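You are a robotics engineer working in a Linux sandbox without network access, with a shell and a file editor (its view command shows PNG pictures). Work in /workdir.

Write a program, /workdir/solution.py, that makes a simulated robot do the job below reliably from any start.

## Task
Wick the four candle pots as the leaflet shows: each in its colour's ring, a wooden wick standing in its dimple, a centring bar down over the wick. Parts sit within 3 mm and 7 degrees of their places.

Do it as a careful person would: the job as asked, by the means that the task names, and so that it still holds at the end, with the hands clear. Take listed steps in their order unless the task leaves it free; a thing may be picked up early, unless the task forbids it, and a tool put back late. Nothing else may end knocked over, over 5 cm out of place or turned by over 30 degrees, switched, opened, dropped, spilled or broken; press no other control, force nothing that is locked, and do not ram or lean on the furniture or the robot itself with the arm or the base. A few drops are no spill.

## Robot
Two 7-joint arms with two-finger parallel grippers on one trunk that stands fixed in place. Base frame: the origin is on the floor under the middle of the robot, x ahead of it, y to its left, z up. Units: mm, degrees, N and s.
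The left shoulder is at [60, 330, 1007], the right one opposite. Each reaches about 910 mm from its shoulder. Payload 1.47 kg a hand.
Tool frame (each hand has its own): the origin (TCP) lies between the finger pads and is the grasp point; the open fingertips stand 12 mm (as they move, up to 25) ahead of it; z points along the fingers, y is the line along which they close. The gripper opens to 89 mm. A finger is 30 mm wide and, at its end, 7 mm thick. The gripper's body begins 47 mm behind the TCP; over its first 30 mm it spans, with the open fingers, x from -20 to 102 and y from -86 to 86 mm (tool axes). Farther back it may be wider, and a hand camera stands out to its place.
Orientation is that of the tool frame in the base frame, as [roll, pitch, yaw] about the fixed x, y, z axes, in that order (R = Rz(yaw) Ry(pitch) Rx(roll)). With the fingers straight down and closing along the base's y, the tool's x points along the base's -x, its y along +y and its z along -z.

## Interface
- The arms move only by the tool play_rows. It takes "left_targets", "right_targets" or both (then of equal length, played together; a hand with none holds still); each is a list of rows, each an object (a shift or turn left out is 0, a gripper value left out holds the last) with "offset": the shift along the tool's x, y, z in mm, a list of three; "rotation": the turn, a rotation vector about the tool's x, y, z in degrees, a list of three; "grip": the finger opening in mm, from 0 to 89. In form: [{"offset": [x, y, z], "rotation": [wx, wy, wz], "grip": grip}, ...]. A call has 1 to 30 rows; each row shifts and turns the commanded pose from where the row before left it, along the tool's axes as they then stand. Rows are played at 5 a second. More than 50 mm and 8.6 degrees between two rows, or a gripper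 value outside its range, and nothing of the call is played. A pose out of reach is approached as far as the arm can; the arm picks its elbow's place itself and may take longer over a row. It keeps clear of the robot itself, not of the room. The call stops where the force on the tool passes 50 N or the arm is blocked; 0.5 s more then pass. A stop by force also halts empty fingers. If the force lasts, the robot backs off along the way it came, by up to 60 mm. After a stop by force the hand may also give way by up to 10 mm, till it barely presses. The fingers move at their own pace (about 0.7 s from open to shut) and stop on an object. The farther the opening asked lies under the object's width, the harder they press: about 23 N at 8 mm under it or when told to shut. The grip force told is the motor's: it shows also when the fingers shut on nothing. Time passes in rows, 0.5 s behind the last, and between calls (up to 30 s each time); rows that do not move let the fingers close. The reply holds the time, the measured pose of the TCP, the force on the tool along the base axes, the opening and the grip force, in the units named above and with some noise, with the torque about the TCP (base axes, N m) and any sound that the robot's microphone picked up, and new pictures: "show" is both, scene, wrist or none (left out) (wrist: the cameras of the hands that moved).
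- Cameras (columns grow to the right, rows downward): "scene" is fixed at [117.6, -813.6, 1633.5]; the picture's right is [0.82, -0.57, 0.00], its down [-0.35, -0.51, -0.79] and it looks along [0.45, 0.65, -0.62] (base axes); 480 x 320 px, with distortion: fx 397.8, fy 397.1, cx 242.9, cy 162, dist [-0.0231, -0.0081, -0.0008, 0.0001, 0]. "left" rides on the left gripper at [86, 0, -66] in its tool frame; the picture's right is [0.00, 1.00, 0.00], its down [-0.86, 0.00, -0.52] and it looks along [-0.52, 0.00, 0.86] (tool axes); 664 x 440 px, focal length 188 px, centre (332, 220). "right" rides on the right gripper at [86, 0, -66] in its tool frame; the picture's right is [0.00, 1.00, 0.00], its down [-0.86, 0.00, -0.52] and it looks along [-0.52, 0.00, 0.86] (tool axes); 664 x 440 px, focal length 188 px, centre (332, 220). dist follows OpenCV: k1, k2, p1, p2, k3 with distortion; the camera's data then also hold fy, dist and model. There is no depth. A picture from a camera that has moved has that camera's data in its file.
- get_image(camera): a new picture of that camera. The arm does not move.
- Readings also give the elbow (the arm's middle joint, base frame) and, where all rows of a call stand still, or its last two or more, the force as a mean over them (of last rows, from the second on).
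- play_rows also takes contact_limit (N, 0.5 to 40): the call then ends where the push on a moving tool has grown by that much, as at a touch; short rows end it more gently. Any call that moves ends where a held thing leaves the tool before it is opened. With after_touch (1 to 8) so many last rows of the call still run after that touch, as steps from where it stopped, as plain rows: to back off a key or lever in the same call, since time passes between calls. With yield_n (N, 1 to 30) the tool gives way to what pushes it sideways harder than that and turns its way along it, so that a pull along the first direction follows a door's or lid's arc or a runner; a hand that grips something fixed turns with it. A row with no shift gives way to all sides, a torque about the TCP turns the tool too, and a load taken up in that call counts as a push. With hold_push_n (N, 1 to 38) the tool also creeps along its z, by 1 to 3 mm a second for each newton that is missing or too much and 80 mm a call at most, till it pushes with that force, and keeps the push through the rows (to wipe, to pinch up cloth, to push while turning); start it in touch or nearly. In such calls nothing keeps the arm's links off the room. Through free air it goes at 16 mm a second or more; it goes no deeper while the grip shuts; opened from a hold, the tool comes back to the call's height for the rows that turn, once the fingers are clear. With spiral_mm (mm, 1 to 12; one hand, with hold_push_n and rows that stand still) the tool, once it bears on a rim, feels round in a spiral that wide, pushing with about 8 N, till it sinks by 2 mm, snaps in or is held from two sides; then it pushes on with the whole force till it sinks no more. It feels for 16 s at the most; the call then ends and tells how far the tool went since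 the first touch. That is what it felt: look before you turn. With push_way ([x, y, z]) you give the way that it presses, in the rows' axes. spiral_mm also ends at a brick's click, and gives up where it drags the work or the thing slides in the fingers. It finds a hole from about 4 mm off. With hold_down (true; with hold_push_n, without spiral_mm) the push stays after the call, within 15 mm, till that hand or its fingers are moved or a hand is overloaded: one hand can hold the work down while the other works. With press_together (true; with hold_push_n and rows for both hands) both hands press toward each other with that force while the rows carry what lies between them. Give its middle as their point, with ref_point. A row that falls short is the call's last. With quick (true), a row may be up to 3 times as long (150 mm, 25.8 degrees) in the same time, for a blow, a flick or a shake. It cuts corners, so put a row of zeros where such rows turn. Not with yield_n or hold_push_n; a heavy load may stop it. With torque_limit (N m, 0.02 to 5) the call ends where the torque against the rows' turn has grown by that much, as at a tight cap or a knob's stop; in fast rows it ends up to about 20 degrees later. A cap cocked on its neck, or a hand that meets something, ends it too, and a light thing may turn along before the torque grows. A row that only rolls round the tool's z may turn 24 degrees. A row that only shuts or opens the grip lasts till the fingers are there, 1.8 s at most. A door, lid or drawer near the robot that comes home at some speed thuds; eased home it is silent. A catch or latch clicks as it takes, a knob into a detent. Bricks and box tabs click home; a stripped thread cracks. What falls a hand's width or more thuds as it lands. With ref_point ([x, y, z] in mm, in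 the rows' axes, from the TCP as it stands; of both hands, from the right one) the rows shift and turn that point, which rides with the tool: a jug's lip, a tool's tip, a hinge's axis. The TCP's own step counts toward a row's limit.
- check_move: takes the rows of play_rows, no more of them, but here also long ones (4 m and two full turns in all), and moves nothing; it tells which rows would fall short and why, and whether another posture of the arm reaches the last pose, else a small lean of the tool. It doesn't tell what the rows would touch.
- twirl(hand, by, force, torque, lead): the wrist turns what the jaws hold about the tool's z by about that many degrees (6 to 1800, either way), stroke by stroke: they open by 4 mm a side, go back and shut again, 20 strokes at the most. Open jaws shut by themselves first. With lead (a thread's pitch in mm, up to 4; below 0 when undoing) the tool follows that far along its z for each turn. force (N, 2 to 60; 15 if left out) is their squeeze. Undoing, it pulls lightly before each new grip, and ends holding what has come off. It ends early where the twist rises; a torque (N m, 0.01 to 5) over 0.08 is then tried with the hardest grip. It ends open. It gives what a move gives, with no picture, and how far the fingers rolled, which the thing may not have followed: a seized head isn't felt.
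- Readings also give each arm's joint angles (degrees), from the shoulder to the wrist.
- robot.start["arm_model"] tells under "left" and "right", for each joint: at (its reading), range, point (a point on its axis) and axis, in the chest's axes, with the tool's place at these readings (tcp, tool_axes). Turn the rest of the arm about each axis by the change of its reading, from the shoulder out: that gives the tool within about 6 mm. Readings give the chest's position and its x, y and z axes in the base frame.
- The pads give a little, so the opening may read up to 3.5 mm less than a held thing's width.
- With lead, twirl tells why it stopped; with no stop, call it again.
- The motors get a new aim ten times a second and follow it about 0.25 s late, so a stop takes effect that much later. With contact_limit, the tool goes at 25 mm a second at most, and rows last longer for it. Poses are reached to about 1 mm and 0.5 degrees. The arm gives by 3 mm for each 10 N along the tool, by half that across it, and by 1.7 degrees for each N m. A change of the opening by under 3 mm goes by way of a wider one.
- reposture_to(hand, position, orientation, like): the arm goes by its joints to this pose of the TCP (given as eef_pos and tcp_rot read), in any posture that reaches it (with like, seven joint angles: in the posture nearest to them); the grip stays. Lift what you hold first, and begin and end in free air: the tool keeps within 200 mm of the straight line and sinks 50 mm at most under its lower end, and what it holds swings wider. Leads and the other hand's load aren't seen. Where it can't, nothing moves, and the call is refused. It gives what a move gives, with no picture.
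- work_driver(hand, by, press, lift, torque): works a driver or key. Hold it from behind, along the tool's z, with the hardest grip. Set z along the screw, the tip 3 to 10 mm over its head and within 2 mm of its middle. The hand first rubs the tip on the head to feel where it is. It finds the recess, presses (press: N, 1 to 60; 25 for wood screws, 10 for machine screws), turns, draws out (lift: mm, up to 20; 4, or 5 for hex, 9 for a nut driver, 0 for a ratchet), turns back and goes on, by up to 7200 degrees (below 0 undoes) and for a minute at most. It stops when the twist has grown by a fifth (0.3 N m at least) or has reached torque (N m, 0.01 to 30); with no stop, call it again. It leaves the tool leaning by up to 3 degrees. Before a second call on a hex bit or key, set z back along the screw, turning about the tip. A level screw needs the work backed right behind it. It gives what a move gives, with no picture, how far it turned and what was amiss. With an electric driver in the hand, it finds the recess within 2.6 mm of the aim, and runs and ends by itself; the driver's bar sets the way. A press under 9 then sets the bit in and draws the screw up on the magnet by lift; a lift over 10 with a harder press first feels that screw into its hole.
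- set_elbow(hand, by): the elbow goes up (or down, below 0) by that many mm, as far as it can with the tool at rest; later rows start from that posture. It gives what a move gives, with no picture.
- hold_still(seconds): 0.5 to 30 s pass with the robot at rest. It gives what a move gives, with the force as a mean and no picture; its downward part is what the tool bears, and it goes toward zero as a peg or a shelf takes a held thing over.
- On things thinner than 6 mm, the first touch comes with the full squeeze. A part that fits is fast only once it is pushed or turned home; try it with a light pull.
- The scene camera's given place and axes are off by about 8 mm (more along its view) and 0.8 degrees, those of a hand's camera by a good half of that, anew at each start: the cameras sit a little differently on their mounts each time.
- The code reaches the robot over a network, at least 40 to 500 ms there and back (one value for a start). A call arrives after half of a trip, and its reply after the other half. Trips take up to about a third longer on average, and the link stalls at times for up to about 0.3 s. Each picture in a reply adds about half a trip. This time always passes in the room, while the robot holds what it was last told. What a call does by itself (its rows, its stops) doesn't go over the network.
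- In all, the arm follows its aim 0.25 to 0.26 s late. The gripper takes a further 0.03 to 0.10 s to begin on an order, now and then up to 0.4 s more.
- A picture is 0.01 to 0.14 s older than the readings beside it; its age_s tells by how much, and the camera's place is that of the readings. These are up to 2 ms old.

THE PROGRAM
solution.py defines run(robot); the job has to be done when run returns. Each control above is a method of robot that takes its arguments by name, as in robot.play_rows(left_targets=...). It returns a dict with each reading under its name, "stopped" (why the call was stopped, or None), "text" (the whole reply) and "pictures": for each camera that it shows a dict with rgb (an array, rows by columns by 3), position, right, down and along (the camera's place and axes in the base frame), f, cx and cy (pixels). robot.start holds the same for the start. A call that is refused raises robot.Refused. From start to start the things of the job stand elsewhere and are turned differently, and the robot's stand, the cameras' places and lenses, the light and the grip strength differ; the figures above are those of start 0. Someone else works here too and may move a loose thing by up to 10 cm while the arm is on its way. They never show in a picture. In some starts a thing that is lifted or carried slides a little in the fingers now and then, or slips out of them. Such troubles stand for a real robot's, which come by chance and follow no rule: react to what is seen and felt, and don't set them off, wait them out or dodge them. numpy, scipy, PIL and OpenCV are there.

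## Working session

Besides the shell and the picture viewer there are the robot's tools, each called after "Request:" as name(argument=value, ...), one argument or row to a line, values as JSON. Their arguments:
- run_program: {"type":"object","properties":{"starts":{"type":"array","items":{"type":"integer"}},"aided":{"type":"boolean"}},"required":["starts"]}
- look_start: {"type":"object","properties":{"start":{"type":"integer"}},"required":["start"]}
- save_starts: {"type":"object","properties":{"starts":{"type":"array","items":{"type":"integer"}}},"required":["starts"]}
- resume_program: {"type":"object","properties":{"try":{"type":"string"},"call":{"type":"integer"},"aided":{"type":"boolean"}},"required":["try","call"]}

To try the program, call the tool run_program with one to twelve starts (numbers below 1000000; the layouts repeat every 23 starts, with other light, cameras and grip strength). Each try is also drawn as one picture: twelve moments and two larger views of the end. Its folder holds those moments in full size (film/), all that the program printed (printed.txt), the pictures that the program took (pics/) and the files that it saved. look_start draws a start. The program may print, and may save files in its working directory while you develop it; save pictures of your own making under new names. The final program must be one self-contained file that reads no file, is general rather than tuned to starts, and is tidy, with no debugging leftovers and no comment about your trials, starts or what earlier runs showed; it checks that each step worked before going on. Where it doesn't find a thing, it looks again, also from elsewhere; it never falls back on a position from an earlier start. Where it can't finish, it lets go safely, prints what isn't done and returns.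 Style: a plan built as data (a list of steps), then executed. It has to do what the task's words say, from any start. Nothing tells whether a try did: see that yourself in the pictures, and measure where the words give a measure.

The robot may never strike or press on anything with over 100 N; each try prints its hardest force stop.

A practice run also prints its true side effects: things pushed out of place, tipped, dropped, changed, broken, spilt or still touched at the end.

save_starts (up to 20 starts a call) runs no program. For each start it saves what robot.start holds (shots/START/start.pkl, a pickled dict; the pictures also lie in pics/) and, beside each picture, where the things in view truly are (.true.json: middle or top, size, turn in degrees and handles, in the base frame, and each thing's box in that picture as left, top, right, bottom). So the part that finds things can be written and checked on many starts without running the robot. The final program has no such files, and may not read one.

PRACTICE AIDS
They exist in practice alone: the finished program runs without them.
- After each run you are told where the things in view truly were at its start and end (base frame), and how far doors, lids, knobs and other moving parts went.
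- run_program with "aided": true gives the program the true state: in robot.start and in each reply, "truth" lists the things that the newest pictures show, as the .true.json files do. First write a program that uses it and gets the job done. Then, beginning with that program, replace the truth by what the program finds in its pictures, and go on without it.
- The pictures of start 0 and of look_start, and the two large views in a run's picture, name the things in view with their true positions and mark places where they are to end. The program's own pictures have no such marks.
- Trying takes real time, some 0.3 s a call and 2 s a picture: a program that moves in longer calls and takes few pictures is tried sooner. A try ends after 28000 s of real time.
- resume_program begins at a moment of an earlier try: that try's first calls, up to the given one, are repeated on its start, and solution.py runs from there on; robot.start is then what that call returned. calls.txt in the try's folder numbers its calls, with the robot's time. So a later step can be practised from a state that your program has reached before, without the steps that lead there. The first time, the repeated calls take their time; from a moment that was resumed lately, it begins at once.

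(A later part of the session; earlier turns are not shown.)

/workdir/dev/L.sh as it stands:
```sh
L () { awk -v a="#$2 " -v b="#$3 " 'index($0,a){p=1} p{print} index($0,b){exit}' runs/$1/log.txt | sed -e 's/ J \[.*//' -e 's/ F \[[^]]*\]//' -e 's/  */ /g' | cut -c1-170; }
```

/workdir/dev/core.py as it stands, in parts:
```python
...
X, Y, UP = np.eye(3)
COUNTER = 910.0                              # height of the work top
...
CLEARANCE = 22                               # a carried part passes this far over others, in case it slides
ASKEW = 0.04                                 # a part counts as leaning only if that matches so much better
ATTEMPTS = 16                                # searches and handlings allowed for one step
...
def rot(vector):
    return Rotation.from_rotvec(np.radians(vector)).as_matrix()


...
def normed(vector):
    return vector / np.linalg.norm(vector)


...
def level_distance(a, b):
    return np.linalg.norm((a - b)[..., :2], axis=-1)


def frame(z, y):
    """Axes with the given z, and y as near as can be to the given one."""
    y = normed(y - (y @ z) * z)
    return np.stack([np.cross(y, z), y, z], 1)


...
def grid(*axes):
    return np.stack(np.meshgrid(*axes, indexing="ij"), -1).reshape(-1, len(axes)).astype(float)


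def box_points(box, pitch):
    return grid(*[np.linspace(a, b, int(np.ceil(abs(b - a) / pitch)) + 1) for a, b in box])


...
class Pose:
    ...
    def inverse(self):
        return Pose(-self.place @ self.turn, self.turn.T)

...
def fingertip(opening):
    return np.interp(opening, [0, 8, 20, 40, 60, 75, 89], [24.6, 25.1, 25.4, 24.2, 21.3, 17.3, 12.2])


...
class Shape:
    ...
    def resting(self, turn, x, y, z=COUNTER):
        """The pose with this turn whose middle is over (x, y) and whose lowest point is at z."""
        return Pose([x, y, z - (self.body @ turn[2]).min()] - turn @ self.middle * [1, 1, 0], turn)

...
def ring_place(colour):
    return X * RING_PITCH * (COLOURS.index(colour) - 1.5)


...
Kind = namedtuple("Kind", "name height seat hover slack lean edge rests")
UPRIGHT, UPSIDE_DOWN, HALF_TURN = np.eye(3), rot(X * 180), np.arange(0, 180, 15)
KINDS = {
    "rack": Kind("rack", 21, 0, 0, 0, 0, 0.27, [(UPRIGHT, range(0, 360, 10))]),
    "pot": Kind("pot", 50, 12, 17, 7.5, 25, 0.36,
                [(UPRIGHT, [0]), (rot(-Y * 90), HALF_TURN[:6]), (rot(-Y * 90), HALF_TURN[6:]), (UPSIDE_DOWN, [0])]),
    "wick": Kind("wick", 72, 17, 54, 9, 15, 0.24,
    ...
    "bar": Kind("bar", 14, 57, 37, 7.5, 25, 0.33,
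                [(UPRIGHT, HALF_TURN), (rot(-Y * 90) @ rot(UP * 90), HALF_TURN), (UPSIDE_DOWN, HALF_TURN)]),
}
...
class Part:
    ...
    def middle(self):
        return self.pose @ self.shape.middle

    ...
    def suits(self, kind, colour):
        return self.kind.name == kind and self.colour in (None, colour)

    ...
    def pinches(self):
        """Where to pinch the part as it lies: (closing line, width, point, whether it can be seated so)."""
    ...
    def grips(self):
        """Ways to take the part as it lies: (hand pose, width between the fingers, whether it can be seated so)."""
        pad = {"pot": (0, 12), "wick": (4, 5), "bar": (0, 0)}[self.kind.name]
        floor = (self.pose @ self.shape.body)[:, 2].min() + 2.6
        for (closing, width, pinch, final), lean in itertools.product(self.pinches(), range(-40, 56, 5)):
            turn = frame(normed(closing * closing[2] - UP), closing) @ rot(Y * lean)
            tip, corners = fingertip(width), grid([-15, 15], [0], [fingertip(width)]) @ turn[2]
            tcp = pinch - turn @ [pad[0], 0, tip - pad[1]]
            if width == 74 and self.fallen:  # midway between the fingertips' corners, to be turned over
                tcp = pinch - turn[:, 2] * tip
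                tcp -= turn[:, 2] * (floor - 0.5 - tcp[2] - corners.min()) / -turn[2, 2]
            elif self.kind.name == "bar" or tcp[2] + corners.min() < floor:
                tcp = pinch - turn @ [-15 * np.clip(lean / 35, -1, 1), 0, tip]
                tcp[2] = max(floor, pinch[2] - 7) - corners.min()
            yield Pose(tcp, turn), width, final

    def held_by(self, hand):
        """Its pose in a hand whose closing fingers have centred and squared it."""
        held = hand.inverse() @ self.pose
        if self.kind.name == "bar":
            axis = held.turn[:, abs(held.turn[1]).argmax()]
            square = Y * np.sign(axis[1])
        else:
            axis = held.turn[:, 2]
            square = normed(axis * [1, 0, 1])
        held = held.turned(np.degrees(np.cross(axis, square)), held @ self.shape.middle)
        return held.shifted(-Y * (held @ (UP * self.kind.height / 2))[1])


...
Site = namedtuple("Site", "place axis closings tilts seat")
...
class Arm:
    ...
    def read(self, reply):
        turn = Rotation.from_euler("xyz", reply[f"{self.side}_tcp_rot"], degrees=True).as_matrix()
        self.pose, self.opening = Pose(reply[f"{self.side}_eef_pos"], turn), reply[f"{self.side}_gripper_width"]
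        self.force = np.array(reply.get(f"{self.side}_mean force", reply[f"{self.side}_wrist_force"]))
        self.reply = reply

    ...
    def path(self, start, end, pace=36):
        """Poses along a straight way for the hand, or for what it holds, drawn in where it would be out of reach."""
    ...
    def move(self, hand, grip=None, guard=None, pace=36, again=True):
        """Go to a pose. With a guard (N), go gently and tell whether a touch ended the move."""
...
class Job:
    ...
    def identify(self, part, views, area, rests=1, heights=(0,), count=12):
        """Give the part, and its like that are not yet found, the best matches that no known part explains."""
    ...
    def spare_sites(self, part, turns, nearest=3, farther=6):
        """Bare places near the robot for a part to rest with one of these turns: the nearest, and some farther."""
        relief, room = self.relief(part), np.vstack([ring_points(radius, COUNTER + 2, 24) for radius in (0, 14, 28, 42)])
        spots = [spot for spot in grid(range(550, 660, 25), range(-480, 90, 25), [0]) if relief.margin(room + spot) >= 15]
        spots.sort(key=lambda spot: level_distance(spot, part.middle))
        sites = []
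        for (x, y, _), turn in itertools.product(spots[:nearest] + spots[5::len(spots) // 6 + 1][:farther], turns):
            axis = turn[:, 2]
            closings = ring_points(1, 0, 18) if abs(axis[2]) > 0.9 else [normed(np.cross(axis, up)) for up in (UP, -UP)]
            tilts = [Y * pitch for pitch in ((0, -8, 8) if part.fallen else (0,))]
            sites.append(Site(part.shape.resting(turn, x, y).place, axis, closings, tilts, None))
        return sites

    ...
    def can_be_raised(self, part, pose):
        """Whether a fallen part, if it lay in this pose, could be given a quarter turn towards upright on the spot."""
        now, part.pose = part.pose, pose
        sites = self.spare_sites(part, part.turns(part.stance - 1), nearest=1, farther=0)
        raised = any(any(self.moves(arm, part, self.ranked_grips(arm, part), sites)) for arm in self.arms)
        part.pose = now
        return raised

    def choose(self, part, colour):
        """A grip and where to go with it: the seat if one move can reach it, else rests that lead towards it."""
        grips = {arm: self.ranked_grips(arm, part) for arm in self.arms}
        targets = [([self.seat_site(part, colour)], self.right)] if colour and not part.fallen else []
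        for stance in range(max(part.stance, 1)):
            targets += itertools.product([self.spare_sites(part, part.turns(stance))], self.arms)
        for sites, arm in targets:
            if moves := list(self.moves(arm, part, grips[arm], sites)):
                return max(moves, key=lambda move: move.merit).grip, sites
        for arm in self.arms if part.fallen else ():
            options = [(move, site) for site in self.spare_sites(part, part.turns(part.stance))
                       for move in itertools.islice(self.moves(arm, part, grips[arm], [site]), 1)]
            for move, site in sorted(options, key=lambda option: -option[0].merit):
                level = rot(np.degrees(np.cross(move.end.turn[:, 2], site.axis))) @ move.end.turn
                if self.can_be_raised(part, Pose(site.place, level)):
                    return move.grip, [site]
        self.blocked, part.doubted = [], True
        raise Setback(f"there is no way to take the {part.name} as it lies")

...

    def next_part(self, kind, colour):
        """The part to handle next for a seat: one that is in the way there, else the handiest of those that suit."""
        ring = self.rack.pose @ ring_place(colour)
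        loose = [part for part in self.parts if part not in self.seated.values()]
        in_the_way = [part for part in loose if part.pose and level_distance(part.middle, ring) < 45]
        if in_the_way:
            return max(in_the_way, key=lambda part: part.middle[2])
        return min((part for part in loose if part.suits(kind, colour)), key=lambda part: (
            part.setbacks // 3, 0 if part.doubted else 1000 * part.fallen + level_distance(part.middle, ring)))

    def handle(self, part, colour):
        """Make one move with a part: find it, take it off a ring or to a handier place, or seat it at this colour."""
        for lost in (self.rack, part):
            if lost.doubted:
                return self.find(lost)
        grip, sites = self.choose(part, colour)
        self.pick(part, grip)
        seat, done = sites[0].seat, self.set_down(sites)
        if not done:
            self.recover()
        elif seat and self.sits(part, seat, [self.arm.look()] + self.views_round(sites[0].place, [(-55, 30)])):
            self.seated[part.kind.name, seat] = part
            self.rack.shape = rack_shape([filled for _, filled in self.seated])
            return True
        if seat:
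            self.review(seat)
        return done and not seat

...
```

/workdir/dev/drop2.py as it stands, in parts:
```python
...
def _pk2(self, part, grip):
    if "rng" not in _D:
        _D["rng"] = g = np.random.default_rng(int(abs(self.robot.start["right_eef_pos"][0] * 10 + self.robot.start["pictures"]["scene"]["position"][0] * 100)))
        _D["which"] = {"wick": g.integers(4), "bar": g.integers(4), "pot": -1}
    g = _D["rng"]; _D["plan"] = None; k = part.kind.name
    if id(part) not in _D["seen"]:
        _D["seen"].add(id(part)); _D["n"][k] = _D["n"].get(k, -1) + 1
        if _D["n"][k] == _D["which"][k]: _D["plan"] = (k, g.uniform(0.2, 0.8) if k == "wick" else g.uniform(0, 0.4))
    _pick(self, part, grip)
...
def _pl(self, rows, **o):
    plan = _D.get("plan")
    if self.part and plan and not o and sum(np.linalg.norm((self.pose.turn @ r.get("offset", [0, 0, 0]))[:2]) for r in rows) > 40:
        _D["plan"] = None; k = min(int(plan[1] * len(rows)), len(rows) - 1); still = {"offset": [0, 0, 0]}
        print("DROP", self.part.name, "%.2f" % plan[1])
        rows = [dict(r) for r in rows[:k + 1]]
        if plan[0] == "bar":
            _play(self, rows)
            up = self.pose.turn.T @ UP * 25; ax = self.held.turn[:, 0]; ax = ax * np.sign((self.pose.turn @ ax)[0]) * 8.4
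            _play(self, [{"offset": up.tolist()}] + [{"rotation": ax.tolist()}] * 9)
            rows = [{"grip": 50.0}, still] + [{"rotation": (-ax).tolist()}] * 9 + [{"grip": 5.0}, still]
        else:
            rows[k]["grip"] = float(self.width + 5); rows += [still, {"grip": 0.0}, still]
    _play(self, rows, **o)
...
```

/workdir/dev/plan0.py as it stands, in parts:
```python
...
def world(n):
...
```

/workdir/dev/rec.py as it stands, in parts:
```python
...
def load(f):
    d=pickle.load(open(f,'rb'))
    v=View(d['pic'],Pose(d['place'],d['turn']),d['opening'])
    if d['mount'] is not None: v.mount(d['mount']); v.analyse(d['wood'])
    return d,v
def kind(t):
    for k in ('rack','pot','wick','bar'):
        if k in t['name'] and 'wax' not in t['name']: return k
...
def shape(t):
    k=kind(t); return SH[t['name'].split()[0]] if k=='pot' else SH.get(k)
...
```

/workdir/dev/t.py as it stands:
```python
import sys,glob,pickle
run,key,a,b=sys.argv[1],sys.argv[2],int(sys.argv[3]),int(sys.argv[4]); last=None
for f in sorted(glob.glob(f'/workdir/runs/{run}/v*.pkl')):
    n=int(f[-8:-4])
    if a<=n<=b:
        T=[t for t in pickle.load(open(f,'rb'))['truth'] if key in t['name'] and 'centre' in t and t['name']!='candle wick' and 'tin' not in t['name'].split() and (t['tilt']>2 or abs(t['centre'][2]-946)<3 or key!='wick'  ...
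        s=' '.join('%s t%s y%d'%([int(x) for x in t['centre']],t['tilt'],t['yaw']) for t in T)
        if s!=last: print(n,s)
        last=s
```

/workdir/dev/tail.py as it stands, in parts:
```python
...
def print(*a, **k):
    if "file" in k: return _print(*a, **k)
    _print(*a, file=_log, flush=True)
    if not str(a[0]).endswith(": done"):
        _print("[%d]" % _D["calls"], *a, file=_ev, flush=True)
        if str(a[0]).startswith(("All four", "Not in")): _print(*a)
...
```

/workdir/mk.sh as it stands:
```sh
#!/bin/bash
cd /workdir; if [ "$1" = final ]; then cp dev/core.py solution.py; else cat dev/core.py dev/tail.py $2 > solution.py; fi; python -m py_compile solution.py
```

```bash
cd /workdir && . dev/L.sh; for s in 13 22; do echo "== $s"; python dev/t.py 015_start$s centring 340 470 | cut -c1-130 | tail -9; done; echo == 22 short; L 015_start22 272 281; echo == 19; python dev/t.py 015_start19 centring 375 500 | cut -c1-130
```

```text
== 13
340 [559, 52, 917] t0 y3 [554, 96, 917] t0 y7 [801, -36, 917] t0 y31 [597, 163, 917] t0 y22
347 [559, 52, 917] t0 y3 [554, 96, 917] t0 y7 [800, -35, 936] t0 y31 [597, 163, 917] t0 y22
351 [559, 52, 917] t0 y3 [554, 96, 917] t0 y7 [670, -38, 1027] t1 y96 [597, 163, 917] t0 y22
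363 [559, 52, 917] t0 y3 [554, 96, 917] t0 y7 [597, 163, 917] t0 y22
378 [558, 52, 937] t0 y4 [554, 96, 917] t0 y7 [597, 163, 917] t0 y22
382 [678, -119, 1025] t1 y96 [554, 96, 917] t0 y7 [597, 163, 917] t0 y22
393 [554, 96, 917] t0 y7 [597, 163, 917] t0 y22
406 [554, 97, 936] t0 y7 [597, 163, 917] t0 y22
414 [293, 121, 7] t0 y-4 [597, 163, 917] t0 y22
== 22
343 [582, 20, 917] t0 y9 [551, 161, 917] t0 y-9 [566, 97, 917] t0 y6
358 [582, 21, 936] t0 y9 [551, 161, 917] t0 y-9 [566, 97, 917] t0 y6
366 [528, 74, 920] t90 y-15 [551, 161, 917] t0 y-9 [566, 98, 917] t0 y5
421 [527, 75, 920] t91 y-15 [551, 161, 917] t0 y-9 [566, 98, 917] t0 y5
424 [526, 74, 920] t90 y-12 [551, 161, 917] t0 y-9 [567, 100, 936] t0 y5
428 [526, 74, 920] t90 y-12 [551, 161, 917] t0 y-9 [724, -128, 1025] t1 y82
== 22 short
 #272 r t423.2 [ 543.6 -192.4 960.8] h-15 l45 w8.9 st310 heldErr [ 0.9 0.2 -0. ] tilt 96 
 fit check_hold wick 1 [ 589.5 -204.1 944.1] d [0. 0.4 0.9] [-0.5 -1.8 0. ] e0.45 c0.73
 #273 r t424.6 [ 543.7 -192. 1017.9] h-15 l45 w8.9 st331 heldErr [ 0.8 -0.6 -1.1] tilt 96 
 #274 r t427.9 [ 567.6 -192.6 1017.9] h-30 l-45 w8.9 st639 heldErr [-0.8 0.4 -1.3] tilt 6 
 #275 r t428.9 [ 569.4 -192.1 986. ] h-30 l-44 w8.9 st628 heldErr [-0.8 -0.1 -1.1] tilt 6 
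 #276 r t430.0 [ 569.5 -192.1 985.8] h-30 l-44 w8.9 st628 heldErr [-0.9 -0.1 -0.9] tilt 6 
 fit check_hold wick 1 [ 555.9 -183.8 938.1] d [ 0.1 -0.4 -0.2] [-0. -0. 0.] e0.44 c0.60
 #277 r t431.2 [ 569.9 -190. 979.2] h-30 l-43 w8.9 st624 heldErr [-1.8 0.3 -0.5] tilt 8 
 #278 r t432.2 [ 567. -191.8 966.8] h-30 l-48 w8.9 st629 heldErr [-1. 0.6 -0.9] tilt 3 
 the right arm fell short: out of reach
 #279 r t433.4 [ 567.3 -191.2 987.8] h-30 l-47 w8.9 st635 heldErr [-1.2 0.2 -0.9] tilt 3 
 #280 r t434.6 [ 561.4 -191.2 1021.4] h-30 l-48 w8.9 st640 heldErr [-1.3 0.2 -0.5] tilt 3 
 #281 r t436.2 [ 562.4 -199.9 1016.9] h-60 l-48 w8.9 st559 heldErr [-0.5 0.7 -1. ] tilt 3 
== 19
375 [584, 179, 917] t0 y10 [643, 118, 917] t0 y-28
378 [584, 179, 917] t0 y10 [644, 117, 936] t0 y-28
386 [583, 176, 917] t0 y8 [605, 174, 934] t90 y107
408 [584, 176, 938] t1 y8 [606, 175, 955] t90 y108
419 [573, 68, 917] t0 y8 [596, 67, 934] t90 y108
432 [573, 68, 917] t0 y8 [595, 67, 934] t90 y103
469 [573, 68, 917] t0 y8 [596, 66, 954] t90 y103
473 [573, 68, 917] t0 y8 [576, -6, 946] t1 y21
488 [573, 68, 917] t0 y8 [576, -5, 917] t0 y21
```

```bash
cd /workdir && . dev/L.sh; L 015_start19 420 492 | grep -v 'fit identify' | cut -c1-150
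```

```text
 #420 r t763.3 [ 546. 61.1 1042.8] h15 l30 w88.2 st494 
 #421 r t764.6 [ 546.5 60.8 1043.3] h15 l30 w88.2 st495 
 #422 r t766.2 [ 494.1 101.6 1046.6] h15 l30 w88.2 st493 
 #423 r t767.5 [ 493.8 102.3 1046.7] h15 l30 w88.2 st493 
 found bar [573.3 68. 910. ] tilt 0
 choose bar [573.3 68. 910. ] tilt 0 right h9 l25 w20 m7.5 -> [ 695.8 -193. 967. ] green
 #424 r t780.0 [ 561.6 66.4 1042.7] h9 l25 w32.3 st534 
 #425 r t781.3 [565. 66.3 988.7] h9 l25 w32.3 st514 
 #426 r t782.6 [564.2 65.6 988.7] h9 l25 w32.3 st514 
 fit measure bar 1 [573.2 68. 910. ] d [-0.2 -0.1 0. ] [ 0. 0. -0.] e0.46 c0.86
 #427 r t784.2 [571.7 67.6 973.6] h8 l25 w32.3 st516 
 #428 r t786.2 [571.6 69. 964.4] h8 l25 w32.3 st512 stopped in row 5 (right hand): touch; the commanded pose now lies on t 
 the hand met something on the way to the bar
 #429 r t787.7 [571.3 68.9 963.9] h8 l25 w40.4 st512 
 #430 r t789.2 [ 570. 68.6 1046.3] h8 l25 w40.4 st542 
 #431 r t791.5 [ 521.2 -3.8 1045.9] h16 l30 w88.4 st441 
 #432 r t793.6 [ 520.3 -2.7 1045.8] h16 l30 w88.4 st441 
 #433 r t795.3 [ 544.7 59.7 1043. ] h15 l30 w88.4 st494 
 #434 r t796.6 [ 544.6 59.6 1043.2] h15 l30 w88.4 st493 
 #435 r t798.2 [ 492.8 101.8 1043.5] h15 l30 w88.4 st492 
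 #436 r t799.6 [ 492.7 101.7 1044.3] h15 l30 w88.4 st492 
 found bar [573. 68.1 910. ] tilt 0
 choose bar [573. 68.1 910. ] tilt 0 right h8 l15 w20 m6.3 -> [ 695.8 -193. 967. ] green
 #437 r t812.2 [ 562. 67. 1046.3] h8 l15 w32.5 st575 
 #438 r t813.7 [562.9 67.8 984.7] h8 l15 w32.5 st549 
 #439 r t815.0 [562. 68. 984.9] h8 l15 w32.5 st549 
 fit measure bar 1 [573.2 67.7 910. ] d [ 0.1 -0.5 0. ] [ 0. 0. -0.1] e0.42 c0.87
 #440 r t816.4 [573.3 68.2 973.7] h8 l15 w32.5 st554 
 #441 r t817.5 [572.9 67.3 973.4] h8 l15 w32.5 st553 
 #442 r t819.4 [573.1 67.4 965.9] h8 l15 w32.5 st550 stopped in row 5 (right hand): touch; the commanded pose now lies on t 
 the hand met something on the way to the bar
 #443 r t820.9 [572.9 67.1 965.5] h8 l15 w40.4 st550 
 #444 r t822.4 [ 572.1 66.6 1045.4] h8 l15 w40.4 st580 
 choose bar [612.5 176.2 934.1] tilt 92 right h17 l50 w74 m2.4 -> [600. -5. 910.] None
relay bar r w74 t92>0
 #445 r t826.7 [ 578.3 164. 1043.8] h17 l50 w86.0 st517 
 #446 r t828.1 [576.9 167.1 993.2] h17 l50 w86.0 st506 
 #447 r t829.4 [577. 166.8 993.2] h17 l50 w86.0 st506 
 fit measure bar 1 [616.2 176.4 934.1] d [3.7 0.2 0. ] [-0. 0. -0.4] e0.10 c0.00
 the bar is not where it was
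 #448 r t831.0 [ 576.7 165.5 1044.6] h17 l50 w86.0 st518 
 #449 r t832.6 [ 549.2 101.6 1045.4] h15 l30 w88.7 st523 
 #450 r t833.9 [ 549. 102. 1045.2] h15 l30 w88.7 st524 
 #451 r t835.5 [ 573.3 166. 1045.3] h15 l30 w88.7 st583 
 #452 r t836.8 [ 573. 166.2 1045.2] h15 l30 w88.7 st582 
 #453 r t838.6 [ 520.5 207.5 1046.3] h15 l30 w88.7 st584 
 #454 r t839.9 [ 520.5 207.4 1046. ] h15 l30 w88.7 st584 
 found bar [601.7 67.5 932.2] tilt 88
 #455 r t852.9 [ 438.6 34.3 1046. ] h15 l30 w88.7 st416 
 #456 r t854.2 [ 437.8 35.1 1046.1] h15 l30 w88.7 st417 
 #457 r t856.2 [ 574.7 65.4 1044.1] h15 l30 w88.7 st516 
 #458 r t857.5 [ 574.2 65.1 1044.3] h15 l30 w88.7 st515 
 #459 r t859.5 [ 711.7 97.4 1043.1] h15 l30 w88.7 st635 
 #460 r t860.9 [ 712. 97.2 1042.7] h15 l30 w88.7 st634 
 fit tell_ends bar 3 [602. 68.4 933.8] d [0.3 1. 0.9] [ 1.6 -3.5 -0.3] e0.42 c1.00
 fit tell_ends bar 3 [583. 64.1 933.6] d [-5.1 -0.2 0.7] [-0.7 3.7 0. ] e0.37 c1.00
 fit tell_ends bar 3 [582.9 64.1 933.7] d [-5.1 -0.2 1. ] [-0. -0.5 -0.2] e0.37 c1.00
 fit tell_ends bar 3 [581.6 65. 920. ] d [-2.5 1.5 0. ] [ 0. 0. -0.1] e0.33 c0.88
 fit tell_ends bar 3 [609.3 69.9 920. ] d [3.7 1.7 0. ] [-0. -0. -0.6] e0.27 c0.76
 choose bar [602. 68.4 933.8] tilt 91 right h13 l50 w74 m2.5 -> [600. -5. 910.] None
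relay bar r w74 t91>0
 #461 r t868.8 [ 565.8 60.8 1047.2] h13 l50 w85.9 st444 
 #462 r t870.1 [565.8 60.7 994. ] h12 l50 w85.9 st429 
 #463 r t871.4 [565.7 60.6 994.3] h13 l50 w85.9 st429 
 fit measure bar 1 [601.8 68.4 933.8] d [-0.2 0. 0. ] [-0. 0. -0.] e0.33 c1.00
 #464 r t872.9 [575.2 62.5 979.7] h13 l50 w85.9 st432 
 #465 r t875.4 [574.9 62.1 946.9] h13 l50 w85.9 st427 
 #466 r t876.8 [575. 62.2 947.4] h13 l50 w85.9 st427 
 fit measure bar 1 [602.6 68.3 933.8] d [ 0.8 -0.1 0. ] [-0. -0. 0.3] e0.43 c1.00
 #467 r t878.6 [575. 62.2 947.3] h13 l50 w74.0 st427 
 #468 r t879.9 [575.7 61.8 967.5] h13 l50 w74.0 st431 heldErr [ 0.3 -0.3 0.1] tilt 90 
 #469 r t881.2 [575.6 61.8 967.2] h13 l50 w74.0 st430 heldErr [ 0.4 -0.3 0.4] tilt 90 
 fit check_hold bar 1 [603.1 68.1 953.2] d [ 0.7 0.2 -0.1] [-0.5 2.3 0. ] e0.40 c1.00
 #470 r t882.8 [574.8 60.9 976.1] h13 l50 w74.0 st431 heldErr [-0.5 -0.6 0.8] tilt 90 
 #471 r t887.0 [579.7 -15.8 977.2] h-70 l-39 w74.0 st545 heldErr [-0.1 -0.9 0.3] tilt 1 
 #472 r t888.1 [580.9 -18.4 967. ] h-70 l-39 w74.0 st541 heldErr [-0.4 -1.5 0.4] tilt 1 
 #473 r t889.4 [580.8 -18.4 967. ] h-70 l-39 w74.0 st541 heldErr [-0.3 -0.4 0.4] tilt 1 
 fit check_hold bar 1 [576.2 -5.5 940. ] d [-0.1 -0. 1.4] [ 0.5 0.2 -0. ] e0.55 c0.88
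 #474 r t890.9 [579. -16.9 951.6] h-70 l-39 w74.0 st538 heldErr [ 0.7 -0.7 -1.4] tilt 1 
 #475 r t892.0 [580.1 -18. 953.1] h-70 l-39 w74.0 st540 heldErr [ 0.6 -0.6 -0.9] tilt 1 
 #476 r t893.1 [579.9 -17.9 952. ] h-70 l-38 w74.0 st537 heldErr [ 0.6 -0.6 -0.7] tilt 2 
 #477 r t894.4 [579.7 -16.9 945.6] h-70 l-38 w74.0 st536 heldErr [-0.1 -0.7 -0.4] tilt 1 
 #478 r t895.5 [579.6 -17. 945.6] h-70 l-38 w74.0 st536 heldErr [-0. -0.6 -0.4] tilt 1 
 #479 r t896.6 [578.9 -17.9 946.6] h-70 l-38 w74.0 st538 heldErr [-0.1 -0.5 -1.4] tilt 2 
 #480 r t897.8 [579.9 -18.7 946.5] h-70 l-38 w74.0 st536 heldErr [ 0.7 -0.9 -0.3] tilt 1 
 #481 r t898.9 [579.1 -16.9 946.3] h-70 l-38 w74.0 st538 heldErr [ 0.6 -0.6 -1.1] tilt 1 
 #482 r t900.6 [580.5 -17. 937.9] h-70 l-39 w74.0 st536 stopped in row 4 (right hand): touch; the commanded pose now lies on t heldErr [ 0.2 -0.6 -0.7
 #483 r t902.1 [580.5 -17. 937.9] h-70 l-38 w82.1 st536 
 #484 r t903.2 [579.9 -17.1 950.1] h-70 l-38 w82.1 st538 
 #485 r t904.3 [579.6 -17.2 967.7] h-70 l-38 w82.1 st543 
 #486 r t905.9 [ 579.7 -16.7 1045.7] h-70 l-38 w82.1 st569 
 #487 r t909.6 [ 522.2 -77.1 1045.3] h15 l30 w88.7 st404 
 #488 r t910.9 [ 522.3 -75.9 1044.3] h15 l30 w88.7 st405 
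 #489 r t912.5 [ 544.8 -13.5 1046. ] h15 l30 w88.7 st452 
 #490 r t913.8 [ 545.2 -13.9 1045.7] h15 l30 w88.7 st452 
 #491 r t915.5 [ 495.9 29.4 1042.7] h15 l30 w88.7 st443 
 #492 r t916.8 [ 496. 29.5 1042.9] h15 l30 w88.7 st443 
```

```bash
cd /workdir && . dev/L.sh; ls runs/015_start22 | grep -E 'v03[6-9]' | tr '\n' ' '; L 015_start22 359 380 | grep -E 'fit|found' | cut -c1-120 | head -30; cat dev/rec.py; python - <<'E'
import pickle,cv2,numpy as np,glob
ims=[]
for f in sorted(glob.glob('/workdir/runs/015_start22/v03[67]*.pkl'))[:6]:
    d=pickle.load(open(f,'rb')); im=cv2.resize(d['pic']['rgb'][60:340,170:500],None,fx=1.3,fy=1.3,interpolation=cv2.INTER_CUBIC).copy(); cv2.putText(im,f[-8:-4],(5,20),0,0.7,(255,0,0),2); ims.append(im)
cv2.imwrite('/workdir/m.png',np.vstack([np.hstack(ims[:3]),np.hstack(ims[3:])])[...,::-1])
E
```

```text
v0366.pkl v0368.pkl v0370.pkl v0372.pkl v0374.pkl v0376.pkl v0378.pkl v0380.pkl v0382.pkl v0384.pkl v0386.pkl v0388.pkl v0390.pkl v0392.pkl v0394.pkl v0397.pkl v0399.pkl  fit identify bar 3 [529.9 88. 922.8] d [0.1 1.4 0.8] [10.5 -0.5 0.2] e0.33 c0.98
 fit identify bar 3 [528.8 86.6 933. ] d [ -2.3 3.1 -10. ] [ 21. -24.3 -1.9] e0.29 c0.97
 fit identify bar 3 [538.4 95.2 922.9] d [-7.8 -0.6 -3. ] [30.8 13.3 -3.1] e0.25 c0.97
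 fit identify bar 3 [547.8 94. 927.1] d [ 3. -3.7 5.2] [-36. -2.2 -0.3] e0.24 c0.96
 fit identify bar 3 [548. 93.1 928.4] d [ 1.6 -3.5 6. ] [-30.6 -2. -1.6] e0.24 c0.98
 fit identify bar 3 [546. 91.8 930.2] d [ 2.5 1. -10. ] [11.9 -0.8 0.4] e0.23 c0.96
 fit identify bar 3 [529.9 88. 922.9] d [ 0. -0.1 0.1] [ 0. -0.1 0. ] e0.33 c0.98
 fit identify bar 3 [529. 87.4 931.3] d [ 0.2 0.8 -1.7] [-0.8 -2.2 -1.3] e0.31 c0.96
 fit identify bar 3 [538.4 95.2 922.9] d [0. 0. 0.] [0. 0. 0.] e0.25 c0.97
 fit identify bar 3 [547.2 94.3 924.1] d [ 0.1 -1.4 -1.4] [-12. -2.5 2.1] e0.26 c0.98
 fit identify bar 3 [547.9 93.9 927.6] d [-0.1 0.1 -0.4] [-4.1 -0.1 0.2] e0.25 c0.96
 fit identify bar 3 [546.2 94.7 926.5] d [-0.3 2.8 -3.9] [ 0.8 0.7 -2.8] e0.23 c0.98
 fit identify bar 3 [529.3 92.7 918.8] d [-0.6 7.3 -5.9] [31.3 19.2 4.9] e0.29 c0.93
 fit identify bar 3 [531.7 82.8 938.5] d [ 0.7 -3.1 -3.9] [ 17.7 -23.9 -5. ] e0.29 c0.88
 fit identify bar 3 [532.2 89.1 925.6] d [-10. 7. 1.] [23.7 -7.6 -0.3] e0.32 c0.94
 fit identify bar 3 [524.1 72. 927. ] d [-2. 0.4 4.5] [29.3 -8.2 0.1] e0.21 c0.92
 fit identify bar 3 [531.2 89.6 925. ] d [-10. -7.8 0.3] [ 25.3 -1.6 -20. ] e0.33 c0.95
 fit identify bar 3 [ 736.7 -137.4 925.1] d [-1.9 0.7 1.2] [ 5.2 -3.2 -6.6] e0.41 c0.00
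 fit identify bar 3 [529.4 92.7 918.7] d [ 0. -0. -0.1] [-0. -0.4 -0.1] e0.29 c0.93
 fit identify bar 3 [531.7 82.9 938.5] d [ 0.1 0. -0. ] [ 0. -0.2 -0. ] e0.29 c0.87
 fit identify bar 3 [531. 89.7 924.6] d [-1.3 0.6 -0.9] [0.2 2. 0.5] e0.35 c0.94
 fit identify bar 3 [524.1 72.1 927.1] d [ 0. 0. -0.] [-0.9 0.2 -0.1] e0.21 c0.92
 fit identify bar 3 [531. 89.7 924.5] d [-0.4 0.1 -0.4] [-0.4 0.8 -0.7] e0.35 c0.94
 fit identify bar 3 [ 737.7 -137.7 923.8] d [ 1.2 0. -1.3] [ 1.6 -1.1 1.4] e0.42 c0.00
import sys, glob, pickle, re, importlib, time, numpy as np
sys.path.insert(0,'/workdir/dev')
import core as C
from core import *
np.set_printoptions(suppress=True, precision=1, linewidth=200)
def load(f):
    d=pickle.load(open(f,'rb'))
    v=View(d['pic'],Pose(d['place'],d['turn']),d['opening'])
    if d['mount'] is not None: v.mount(d['mount']); v.analyse(d['wood'])
    return d,v
def kind(t):
    for k in ('rack','pot','wick','bar'):
        if k in t['name'] and 'wax' not in t['name']: return k
SH={'wick':wick_shape(),'bar':bar_shape(),**{c:pot_shape(c) for c in COLOURS}}
def shape(t):
    k=kind(t); return SH[t['name'].split()[0]] if k=='pot' else SH.get(k)
def tpose(t):
    k=kind(t); R=rot(UP*t['yaw'])
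    if k=='rack': return Pose(np.array([*t['centre'][:2],910.])+R@[0,5,0],R)
    return Pose(np.array(t['centre'])-UP*KINDS[k].height/2,R)
def draw(v,items,box=None,scale=2):
    im=cv2.resize(v.rgb,None,fx=scale,fy=scale,interpolation=cv2.INTER_CUBIC)
    for sh,pose,col in items:
        eye=pose.inverse()@v.camera.place
        fr,bk=((n@eye)>(n*sh.point).sum(1) for n in (sh.face,sh.other))
        shown=np.where(sh.crease,fr|bk,fr^bk); P=pose@sh.point[shown]
        r,c=v.pixels(P); ok=((P-v.camera.place)@v.camera.turn[:,2]<v.depth[r,c])&(v.free[r,c]>0)
        for p in (v.project(P[ok])+.5)*scale-.5: cv2.circle(im,tuple(int(x*4) for x in p),4,col,-1,cv2.LINE_AA,2)
    if box: im=im[box[1]*scale:box[3]*scale,box[0]*scale:box[2]*scale]
    return im
def save(ims,cols,name='/workdir/m.png'):
    while len(ims)%cols: ims.append(ims[0]*0)
    cv2.imwrite(name,np.vstack([np.hstack(ims[i:i+cols]) for i in range(0,len(ims),cols)])[...,::-1])
```

View /workdir/m.png

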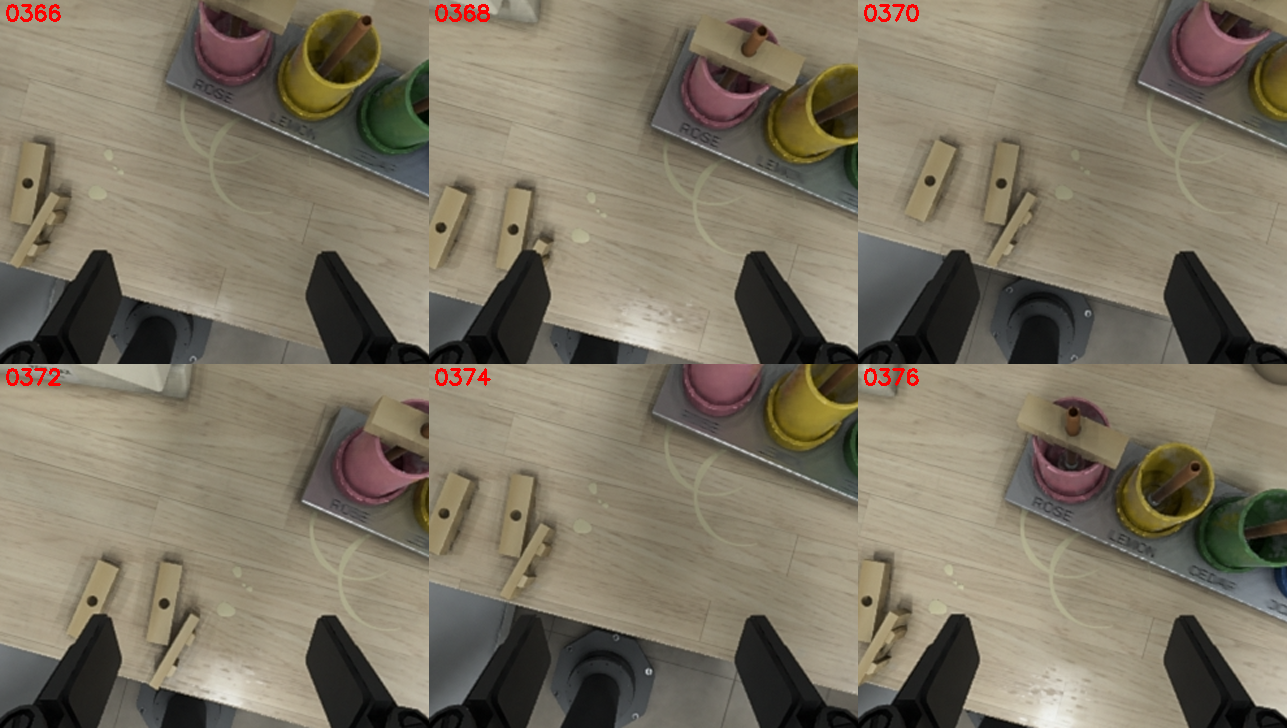

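```bash
cd /workdir && python - <<'E'
s=open('dev/core.py').read()
def rep(a,b):
    global s
    assert s.count(a)==1,a
    s=s.replace(a,b)
old=s[s.index('        pad = {"pot": (0, 12)'):s.index('    def held_by(self, hand):')]
new='''        pad, body = {"pot": (0, 12), "wick": (4, 5), "bar": (0, 0)}[self.kind.name], self.pose @ self.shape.body
        floor = body[:, 2].min() + 2.6
        for (closing, width, pinch, final), lean in itertools.product(self.pinches(), range(-40, 56, 5)):
            turn = frame(normed(closing * closing[2] - UP), closing) @ rot(Y * lean)
            tip, corners = fingertip(width), grid([-15, 15], [0], [fingertip(width)]) @ turn[2]
            tcp = pinch - turn @ [pad[0], 0, tip - pad[1]]
            if width == 74 and self.fallen:
                # The fingertips reach barely past the face on which the bar is to lie next.
                ahead = normed(np.cross(closing, UP)) * np.copysign(1, lean)
                tcp = tcp + ahead * (((body - pinch) @ ahead).max() + OVERHANG - 15 * np.cos(np.radians(lean)))
                tcp[2] = floor - 0.5 - corners.min()
            elif self.kind.name == "bar" or tcp[2] + corners.min() < floor:
                tcp = pinch - turn @ [-15 * np.clip(lean / 35, -1, 1), 0, tip]
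                tcp[2] = max(floor, pinch[2] - 7) - corners.min()
            yield Pose(tcp, turn), width, final

'''
s=s.replace(old,new)
rep('''ASKEW = 0.04 ''','''OVERHANG = 3                                 # a bar that is turned over is let go this high, as the fingers touch first
ASKEW = 0.04 ''')
rep('''            sites.append(Site(part.shape.resting(turn, x, y).place, axis, closings, tilts, None))
''','''            z = COUNTER + (OVERHANG + 2) * (part.fallen and part.kind.name == "bar")
            sites.append(Site(part.shape.resting(turn, x, y, z).place, axis, closings, tilts, None))
''')
rep('''                if self.can_be_raised(part, Pose(site.place, level)):''','''                if self.can_be_raised(part, part.shape.resting(level, *(move.end @ part.shape.middle)[:2])):''')
rep('''UPRIGHT, UPSIDE_DOWN, HALF_TURN = np.eye(3), rot(X * 180), np.arange(0, 180, 15)
''','''UPRIGHT, ON_SIDE, UPSIDE_DOWN = np.eye(3), rot(-Y * 90) @ rot(UP * 90), rot(X * 180)
HALF_TURN = np.arange(0, 180, 15)
''')
rep('''[(UPRIGHT, [0]), (rot(-Y * 90), HALF_TURN[:6]), (rot(-Y * 90), HALF_TURN[6:]), (UPSIDE_DOWN, [0])]''','''[(UPRIGHT, [0]), (ON_SIDE, HALF_TURN[:6]), (ON_SIDE, HALF_TURN[6:]), (UPSIDE_DOWN, [0])]''')
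rep('''[(UPRIGHT, HALF_TURN), (rot(-Y * 90) @ rot(UP * 90), HALF_TURN), (UPSIDE_DOWN, HALF_TURN)]''','''[(UPRIGHT, HALF_TURN), (ON_SIDE, HALF_TURN), (ON_SIDE, HALF_TURN + 180), (UPSIDE_DOWN, HALF_TURN)]''')
old=s[s.index('    def next_part(self'):s.index('    def handle(self')]
new='''    def next_part(self, kind, colour):
        """The part to handle next for a seat: one that is in the way there, else the handiest of those that suit."""
        ring = self.rack.pose @ ring_place(colour)
        loose = [part for part in self.parts if part not in self.seated.values()]
        suited = [part for part in loose if part.suits(kind, colour)]

        def lying_on(place, parts):
            return [part for part in parts if part.pose and level_distance(part.middle, place) < 45
                    and part.middle[2] > place[2] + 5]

        if in_the_way := lying_on(ring, loose):
            return max(in_the_way, key=lambda part: part.middle[2])
        return min(suited, key=lambda part: (part.setbacks // 3, (False, False, 0) if part.doubted else (
            any(lying_on(part.middle, suited)), part.fallen, level_distance(part.middle, ring))))

'''
s=s.replace(old,new)
open('dev/core.py','w').write(s)
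E
cat > dev/h12.py <<'E'
# offline: identify a fallen bar in saved views; overlap of the end grips
import sys; sys.path.insert(0,'/workdir/dev')
from rec import *
from plan0 import world
j,T=world(22)
bars=[p for p in j.parts if p.kind.name=='bar']
for p in j.parts: p.doubted=True
for p,(x,y,a) in zip(bars[1:],((551,161,-9),(566,98,5))): p.pose=Pose([x,y,910],rot(UP*a)); p.doubted=False
bars[3].pose=Pose([705,-50,967],rot(UP*98)); bars[3].doubted=False
for ns in ((366,368,370),(372,374,376)):
    V=[load(f'/workdir/runs/015_start22/v{n:04d}.pkl')[1] for n in ns]; b=bars[0]; b.doubted=True
    print(j.identify(b,V,(np.array([440,-110.]),np.array([720,170.])),4,(0,18,62),5),b.middle,b.pose.tilt,b.pose.turn[:,2])
b=bars[0]
for turn in (UPSIDE_DOWN,ON_SIDE):
    b.pose=b.shape.resting(turn,600,0); out={}
    for pose,w,f in b.grips():
        if w==74:
            e=box_points([(37,37),(-10,10),(5,14)],.25); q=pose.inverse()@(b.pose@e); l=round(np.degrees(np.arcsin(pose.turn[2,0])))
            out.setdefault(l,[]).append(int(((abs(q[:,0])<15)&(q[:,2]<fingertip(74))).sum()/16))
    print(out)
E
OMP_NUM_THREADS=1 python dev/h12.py
```

```text
True [529.  80. 921.] 80.4098144675262 [0. 1. 0.]
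True [528.  79. 920.] 89.99999999999999 [0. 1. 0.]
{-40: [12, 12], -35: [17, 17], -30: [24, 24], -25: [34, 34], -20: [49, 49], -15: [71, 71], -10: [95, 95], -5: [119, 119], 0: [141, 141], 5: [119, 119], 10: [95, 95], 15: [71, 71], 20: [49, 49], 25: [34, 34], 30: [24, 24], 35: [17, 17], 40: [12, 12], 45: [8, 8], 50: [5, 5], 55: [3, 3]}
{-40: [108, 69], -35: [118, 85], -30: [126, 100], -25: [134, 112], -20: [141, 124], -15: [148, 135], -10: [154, 146], -5: [160, 156], 0: [166, 166], 5: [156, 160], 10: [146, 154], 15: [135, 148], 20: [124, 141], 25: [112, 134], 30: [100, 126], 35: [85, 118], 40: [69, 108], 45: [50, 97], 50: [31, 84], 55: [16, 67]}
```

```bash
cd /workdir && sed -i 's/ahead = normed(np.cross(closing, UP)) \* np.copysign/ahead = normed(np.cross(UP, closing)) * np.copysign/' dev/core.py && OMP_NUM_THREADS=1 python dev/h12.py | tail -2; time OMP_NUM_THREADS=1 python dev/mc2.py fall 46 8,12 v | cut -c1-190 | grep -E 'failed|tilt(9|1[6-8])|NONE|LOOP'
```

```text
{-40: [30, 30], -35: [25, 25], -30: [25, 25], -25: [28, 28], -20: [36, 36], -15: [55, 55], -10: [83, 83], -5: [112, 112], 0: [141, 141], 5: [112, 112], 10: [83, 83], 15: [55, 55], 20: [36, 36], 25: [28, 28], 30: [25, 25], 35: [25, 25], 40: [30, 30], 45: [35, 35], 50: [41, 41], 55: [46, 46]}
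{-40: [85, 46], -35: [88, 56], -30: [94, 68], -25: [103, 81], -20: [113, 97], -15: [125, 113], -10: [138, 130], -5: [152, 148], 0: [166, 166], 5: [148, 152], 10: [130, 138], 15: [113, 125], 20: [97, 113], 25: [81, 103], 30: [68, 94], 35: [56, 88], 40: [46, 85], 45: [39, 85], 50: [37, 91], 55: [40, 104]}
bar 46 failed 1 relays 72 left 17
s0 bar [662.  58. 920.] rack[-201.   26.] tilt90 yaw59 9s  RELAY14(59/25 m5>0/25 t90) LRELAY74(-90/50 m1>30/-40 t0)
s1 bar [588. -22. 920.] rack[-108. -133.] tilt90 yaw138 6s  RELAY74(48/50 m2>-70/-40 t0)
s2 bar [571. -33. 920.] rack[-134.  -99.] tilt90 yaw-8 8s  RELAY14(-8/25 m5>0/25 t90) RELAY74(90/-30 m-2>10/60 t0)
s4 bar [540. -33. 920.] rack[-135. -117.] tilt90 yaw68 5s  RELAY74(-22/50 m2>110/-40 t0)
s5 bar [658.  28. 921.] rack[-187.  -18.] tilt168 yaw-125 12s  LRELAY20(55/5 m1>-10/17 t180) RELAY74(-100/-25 m-2>90/57 t98) RELAY74(-90/50 m1>-50/-40 t0)
s6 bar [524.  -7. 920.] rack[-181. -138.] tilt90 yaw-151 5s  RELAY74(119/50 m1>110/-40 t0)
s7 bar [677. 175. 920.] rack[-313.  105.] tilt90 yaw-161 8s  RELAY14(19/30 m5>0/30 t90) RELAY74(90/50 m1>-90/-40 t0)
s8 bar [619.  74. 920.] rack[-206.  -35.] tilt90 yaw-178 8s  RELAY14(2/25 m5>0/25 t90) RELAY74(-90/-30 m-6>10/60 t0)
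s9 bar [641.  38. 913.] rack[-215.  -31.] tilt180 yaw-30 9s  LRELAY74(-120/40 m1>90/-42 t98) RELAY74(-90/-35 m-3>10/55 t0)
s10 bar [596. 104. 913.] rack[-232. -176.] tilt180 yaw49 15s  RELAY74(-41/50 m2>-90/-40 t90) LRELAY74(-90/50 m1>50/-40 t0)
s12 bar [640. -93. 937.] rack[-83. -45.] tilt90 yaw91 2s  NONE
s13 bar [627. 148. 913.] rack[-309.  -23.] tilt180 yaw-174 10s  RELAY74(96/50 m1>90/-40 t90) RELAY74(90/50 m1>70/-40 t0)
s15 bar [ 653. -229.  927.] rack[ 76. -76.] tilt90 yaw143 11s  RELAY14(-37/25 m5>0/13 t90) RELAY74(90/50 m1>-50/-40 t0)
s16 bar [674.  18. 932.] rack[-167.  -54.] tilt90 yaw98 10s  RELAY14(98/30 m3>0/44 t90) LRELAY74(90/-30 m-3>-10/60 t0)
s17 bar [549.  -9. 913.] rack[-122. -184.] tilt180 yaw139 13s  RELAY74(49/50 m2>-90/-40 t90) RELAY74(90/-30 m-3>10/60 t0)
s18 bar [555. 156. 913.] rack[-291. -100.] tilt180 yaw-162 10s  RELAY74(108/50 m1>-90/-40 t90) RELAY74(90/-25 m-3>10/57 t8)
s19 bar [648.  49. 920.] rack[-196.  -73.] tilt90 yaw-114 15s  RELAY14(66/25 m5>0/25 t90) RELAY74(-90/-30 m-3>10/60 t0)
s20 bar [562. 108. 920.] rack[-300. -113.] tilt90 yaw-40 10s  LRELAY74(-130/50 m1>30/-40 t0)
s21 bar [604.  10. 913.] rack[-122. -155.] tilt180 yaw-7 14s  RELAY74(83/50 m1>-90/-40 t90) LRELAY74(-90/50 m1>50/-40 t0)
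s22 bar [539.  53. 920.] rack[-194. -208.] tilt90 yaw86 6s  RELAY74(-4/50 m2>-50/-40 t0)
s23 bar [703.  84. 920.] rack[-215.   72.] tilt90 yaw-121 7s  RELAY14(59/25 m5>0/25 t90) RELAY74(-90/-30 m-6>10/60 t0)
s24 bar [575. -22. 920.] rack[-106. -146.] tilt90 yaw-65 17s  RELAY74(25/25 m5>90/25 t90) RELAY74(90/-25 m-3>10/57 t8)
s26 bar [691. 137. 920.] rack[-277.   12.] tilt90 yaw-73 11s  RELAY74(17/25 m5>90/25 t90) LRELAY74(-90/50 m1>30/-40 t0)
s27 bar [694.  15. 932.] rack[-169.   41.] tilt90 yaw14 7s  RELAY14(14/25 m5>0/25 t90) LRELAY74(90/-30 m-3>-10/60 t0)
s28 bar [762. -36. 927.] rack[-103.   70.] tilt90 yaw-146 5s  RELAY14(34/25 m5>0/37 t90) RELAY74(-90/-30 m-3>10/60 t0)
s29 bar [ 660. -254.  929.] rack[ 91. -66.] tilt90 yaw33 7s  RELAY14(33/25 m5>0/11 t90) RELAY74(90/-30 m-2>10/60 t0)
s30 bar [712.  25. 920.] rack[-164.   68.] tilt90 yaw-180 7s  RELAY14(0/25 m5>0/25 t90) RELAY74(-90/-30 m-6>10/60 t0)
s31 bar [581. 107. 913.] rack[-239.  -73.] tilt180 yaw14 10s  LRELAY74(-76/50 m2>90/-40 t90) RELAY74(-90/-30 m-6>10/60 t0)
s32 bar [565.  50. 920.] rack[-232. -106.] tilt90 yaw56 5s  RELAY74(-34/50 m2>-70/-40 t0)
s33 bar [662. -78. 928.] rack[-76. -63.] tilt90 yaw-141 7s  RELAY14(39/30 m4>0/17 t90) RELAY74(-90/-30 m-3>10/60 t0)
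s35 bar [762.  40. 920.] rack[-182.  106.] tilt90 yaw90 1s  RELAY74(0/40 m1>-50/-42 t8)
s36 bar [598. -23. 928.] rack[-143.  -70.] tilt17 yaw-176 0s 
s37 bar [634.  30. 929.] rack[-179.  -31.] tilt90 yaw-108 8s  RELAY14(72/10 m3>0/23 t90) RELAY74(-90/-30 m-6>10/60 t0)
s38 bar [705.  57. 920.] rack[-205.    1.] tilt90 yaw104 7s  LRELAY14(-76/25 m5>-0/25 t90) RELAY74(-90/-30 m-3>10/60 t0)
s39 bar [725. 104. 920.] rack[-262.  -22.] tilt90 yaw5 9s  RELAY14(5/30 m5>0/30 t90) LRELAY74(90/-30 m-3>-10/60 t0)
s40 bar [619. -99. 920.] rack[-52. -96.] tilt90 yaw62 5s  RELAY74(-28/50 m2>90/-40 t0)
s41 bar [668. 123. 920.] rack[-250.   10.] tilt90 yaw-60 12s  RELAY74(30/15 m-0>90/15 t90) LRELAY74(-90/50 m1>50/-40 t0)
s42 bar [745.  42. 913.] rack[-200.   24.] tilt180 yaw-9 14s  RELAY20(-9/40 m3>10/40 t180) RELAY74(100/50 m1>-90/-40 t90) LRELAY74(-90/50 m1>30/-40 t0)
s43 bar [549.  44. 920.] rack[-238. -132.] tilt90 yaw171 4s  RELAY74(81/50 m1>-70/-40 t0)
s45 bar [634. -47. 920.] rack[-108. -100.] tilt90 yaw11 4s  LRELAY74(-79/50 m-5>50/-40 t0)
real	2m56.870s
user	5m38.688s
sys	0m6.837s
```

```bash
cd /workdir && python - <<'E'
s=open('dev/drop2.py').read()
s=s.replace('''_D["which"] = {"wick": g.integers(4), "bar": g.integers(4), "pot": -1}''','''_D["which"] = {"wick": (), "bar": (g.integers(2), 2 + g.integers(2)), "pot": ()}''').replace('_D["n"][k] == _D["which"][k]','_D["n"][k] in _D["which"][k]')
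s=s.replace('up = self.pose.turn.T @ UP * 25;','up = self.pose.turn.T @ (UP * 15 + X * np.clip(590 - self.pose.place[0], 0, 45));')
open('dev/drop2.py','w').write(s)
E
./mk.sh dbg dev/drop2.py
```

```text
(no output)
```

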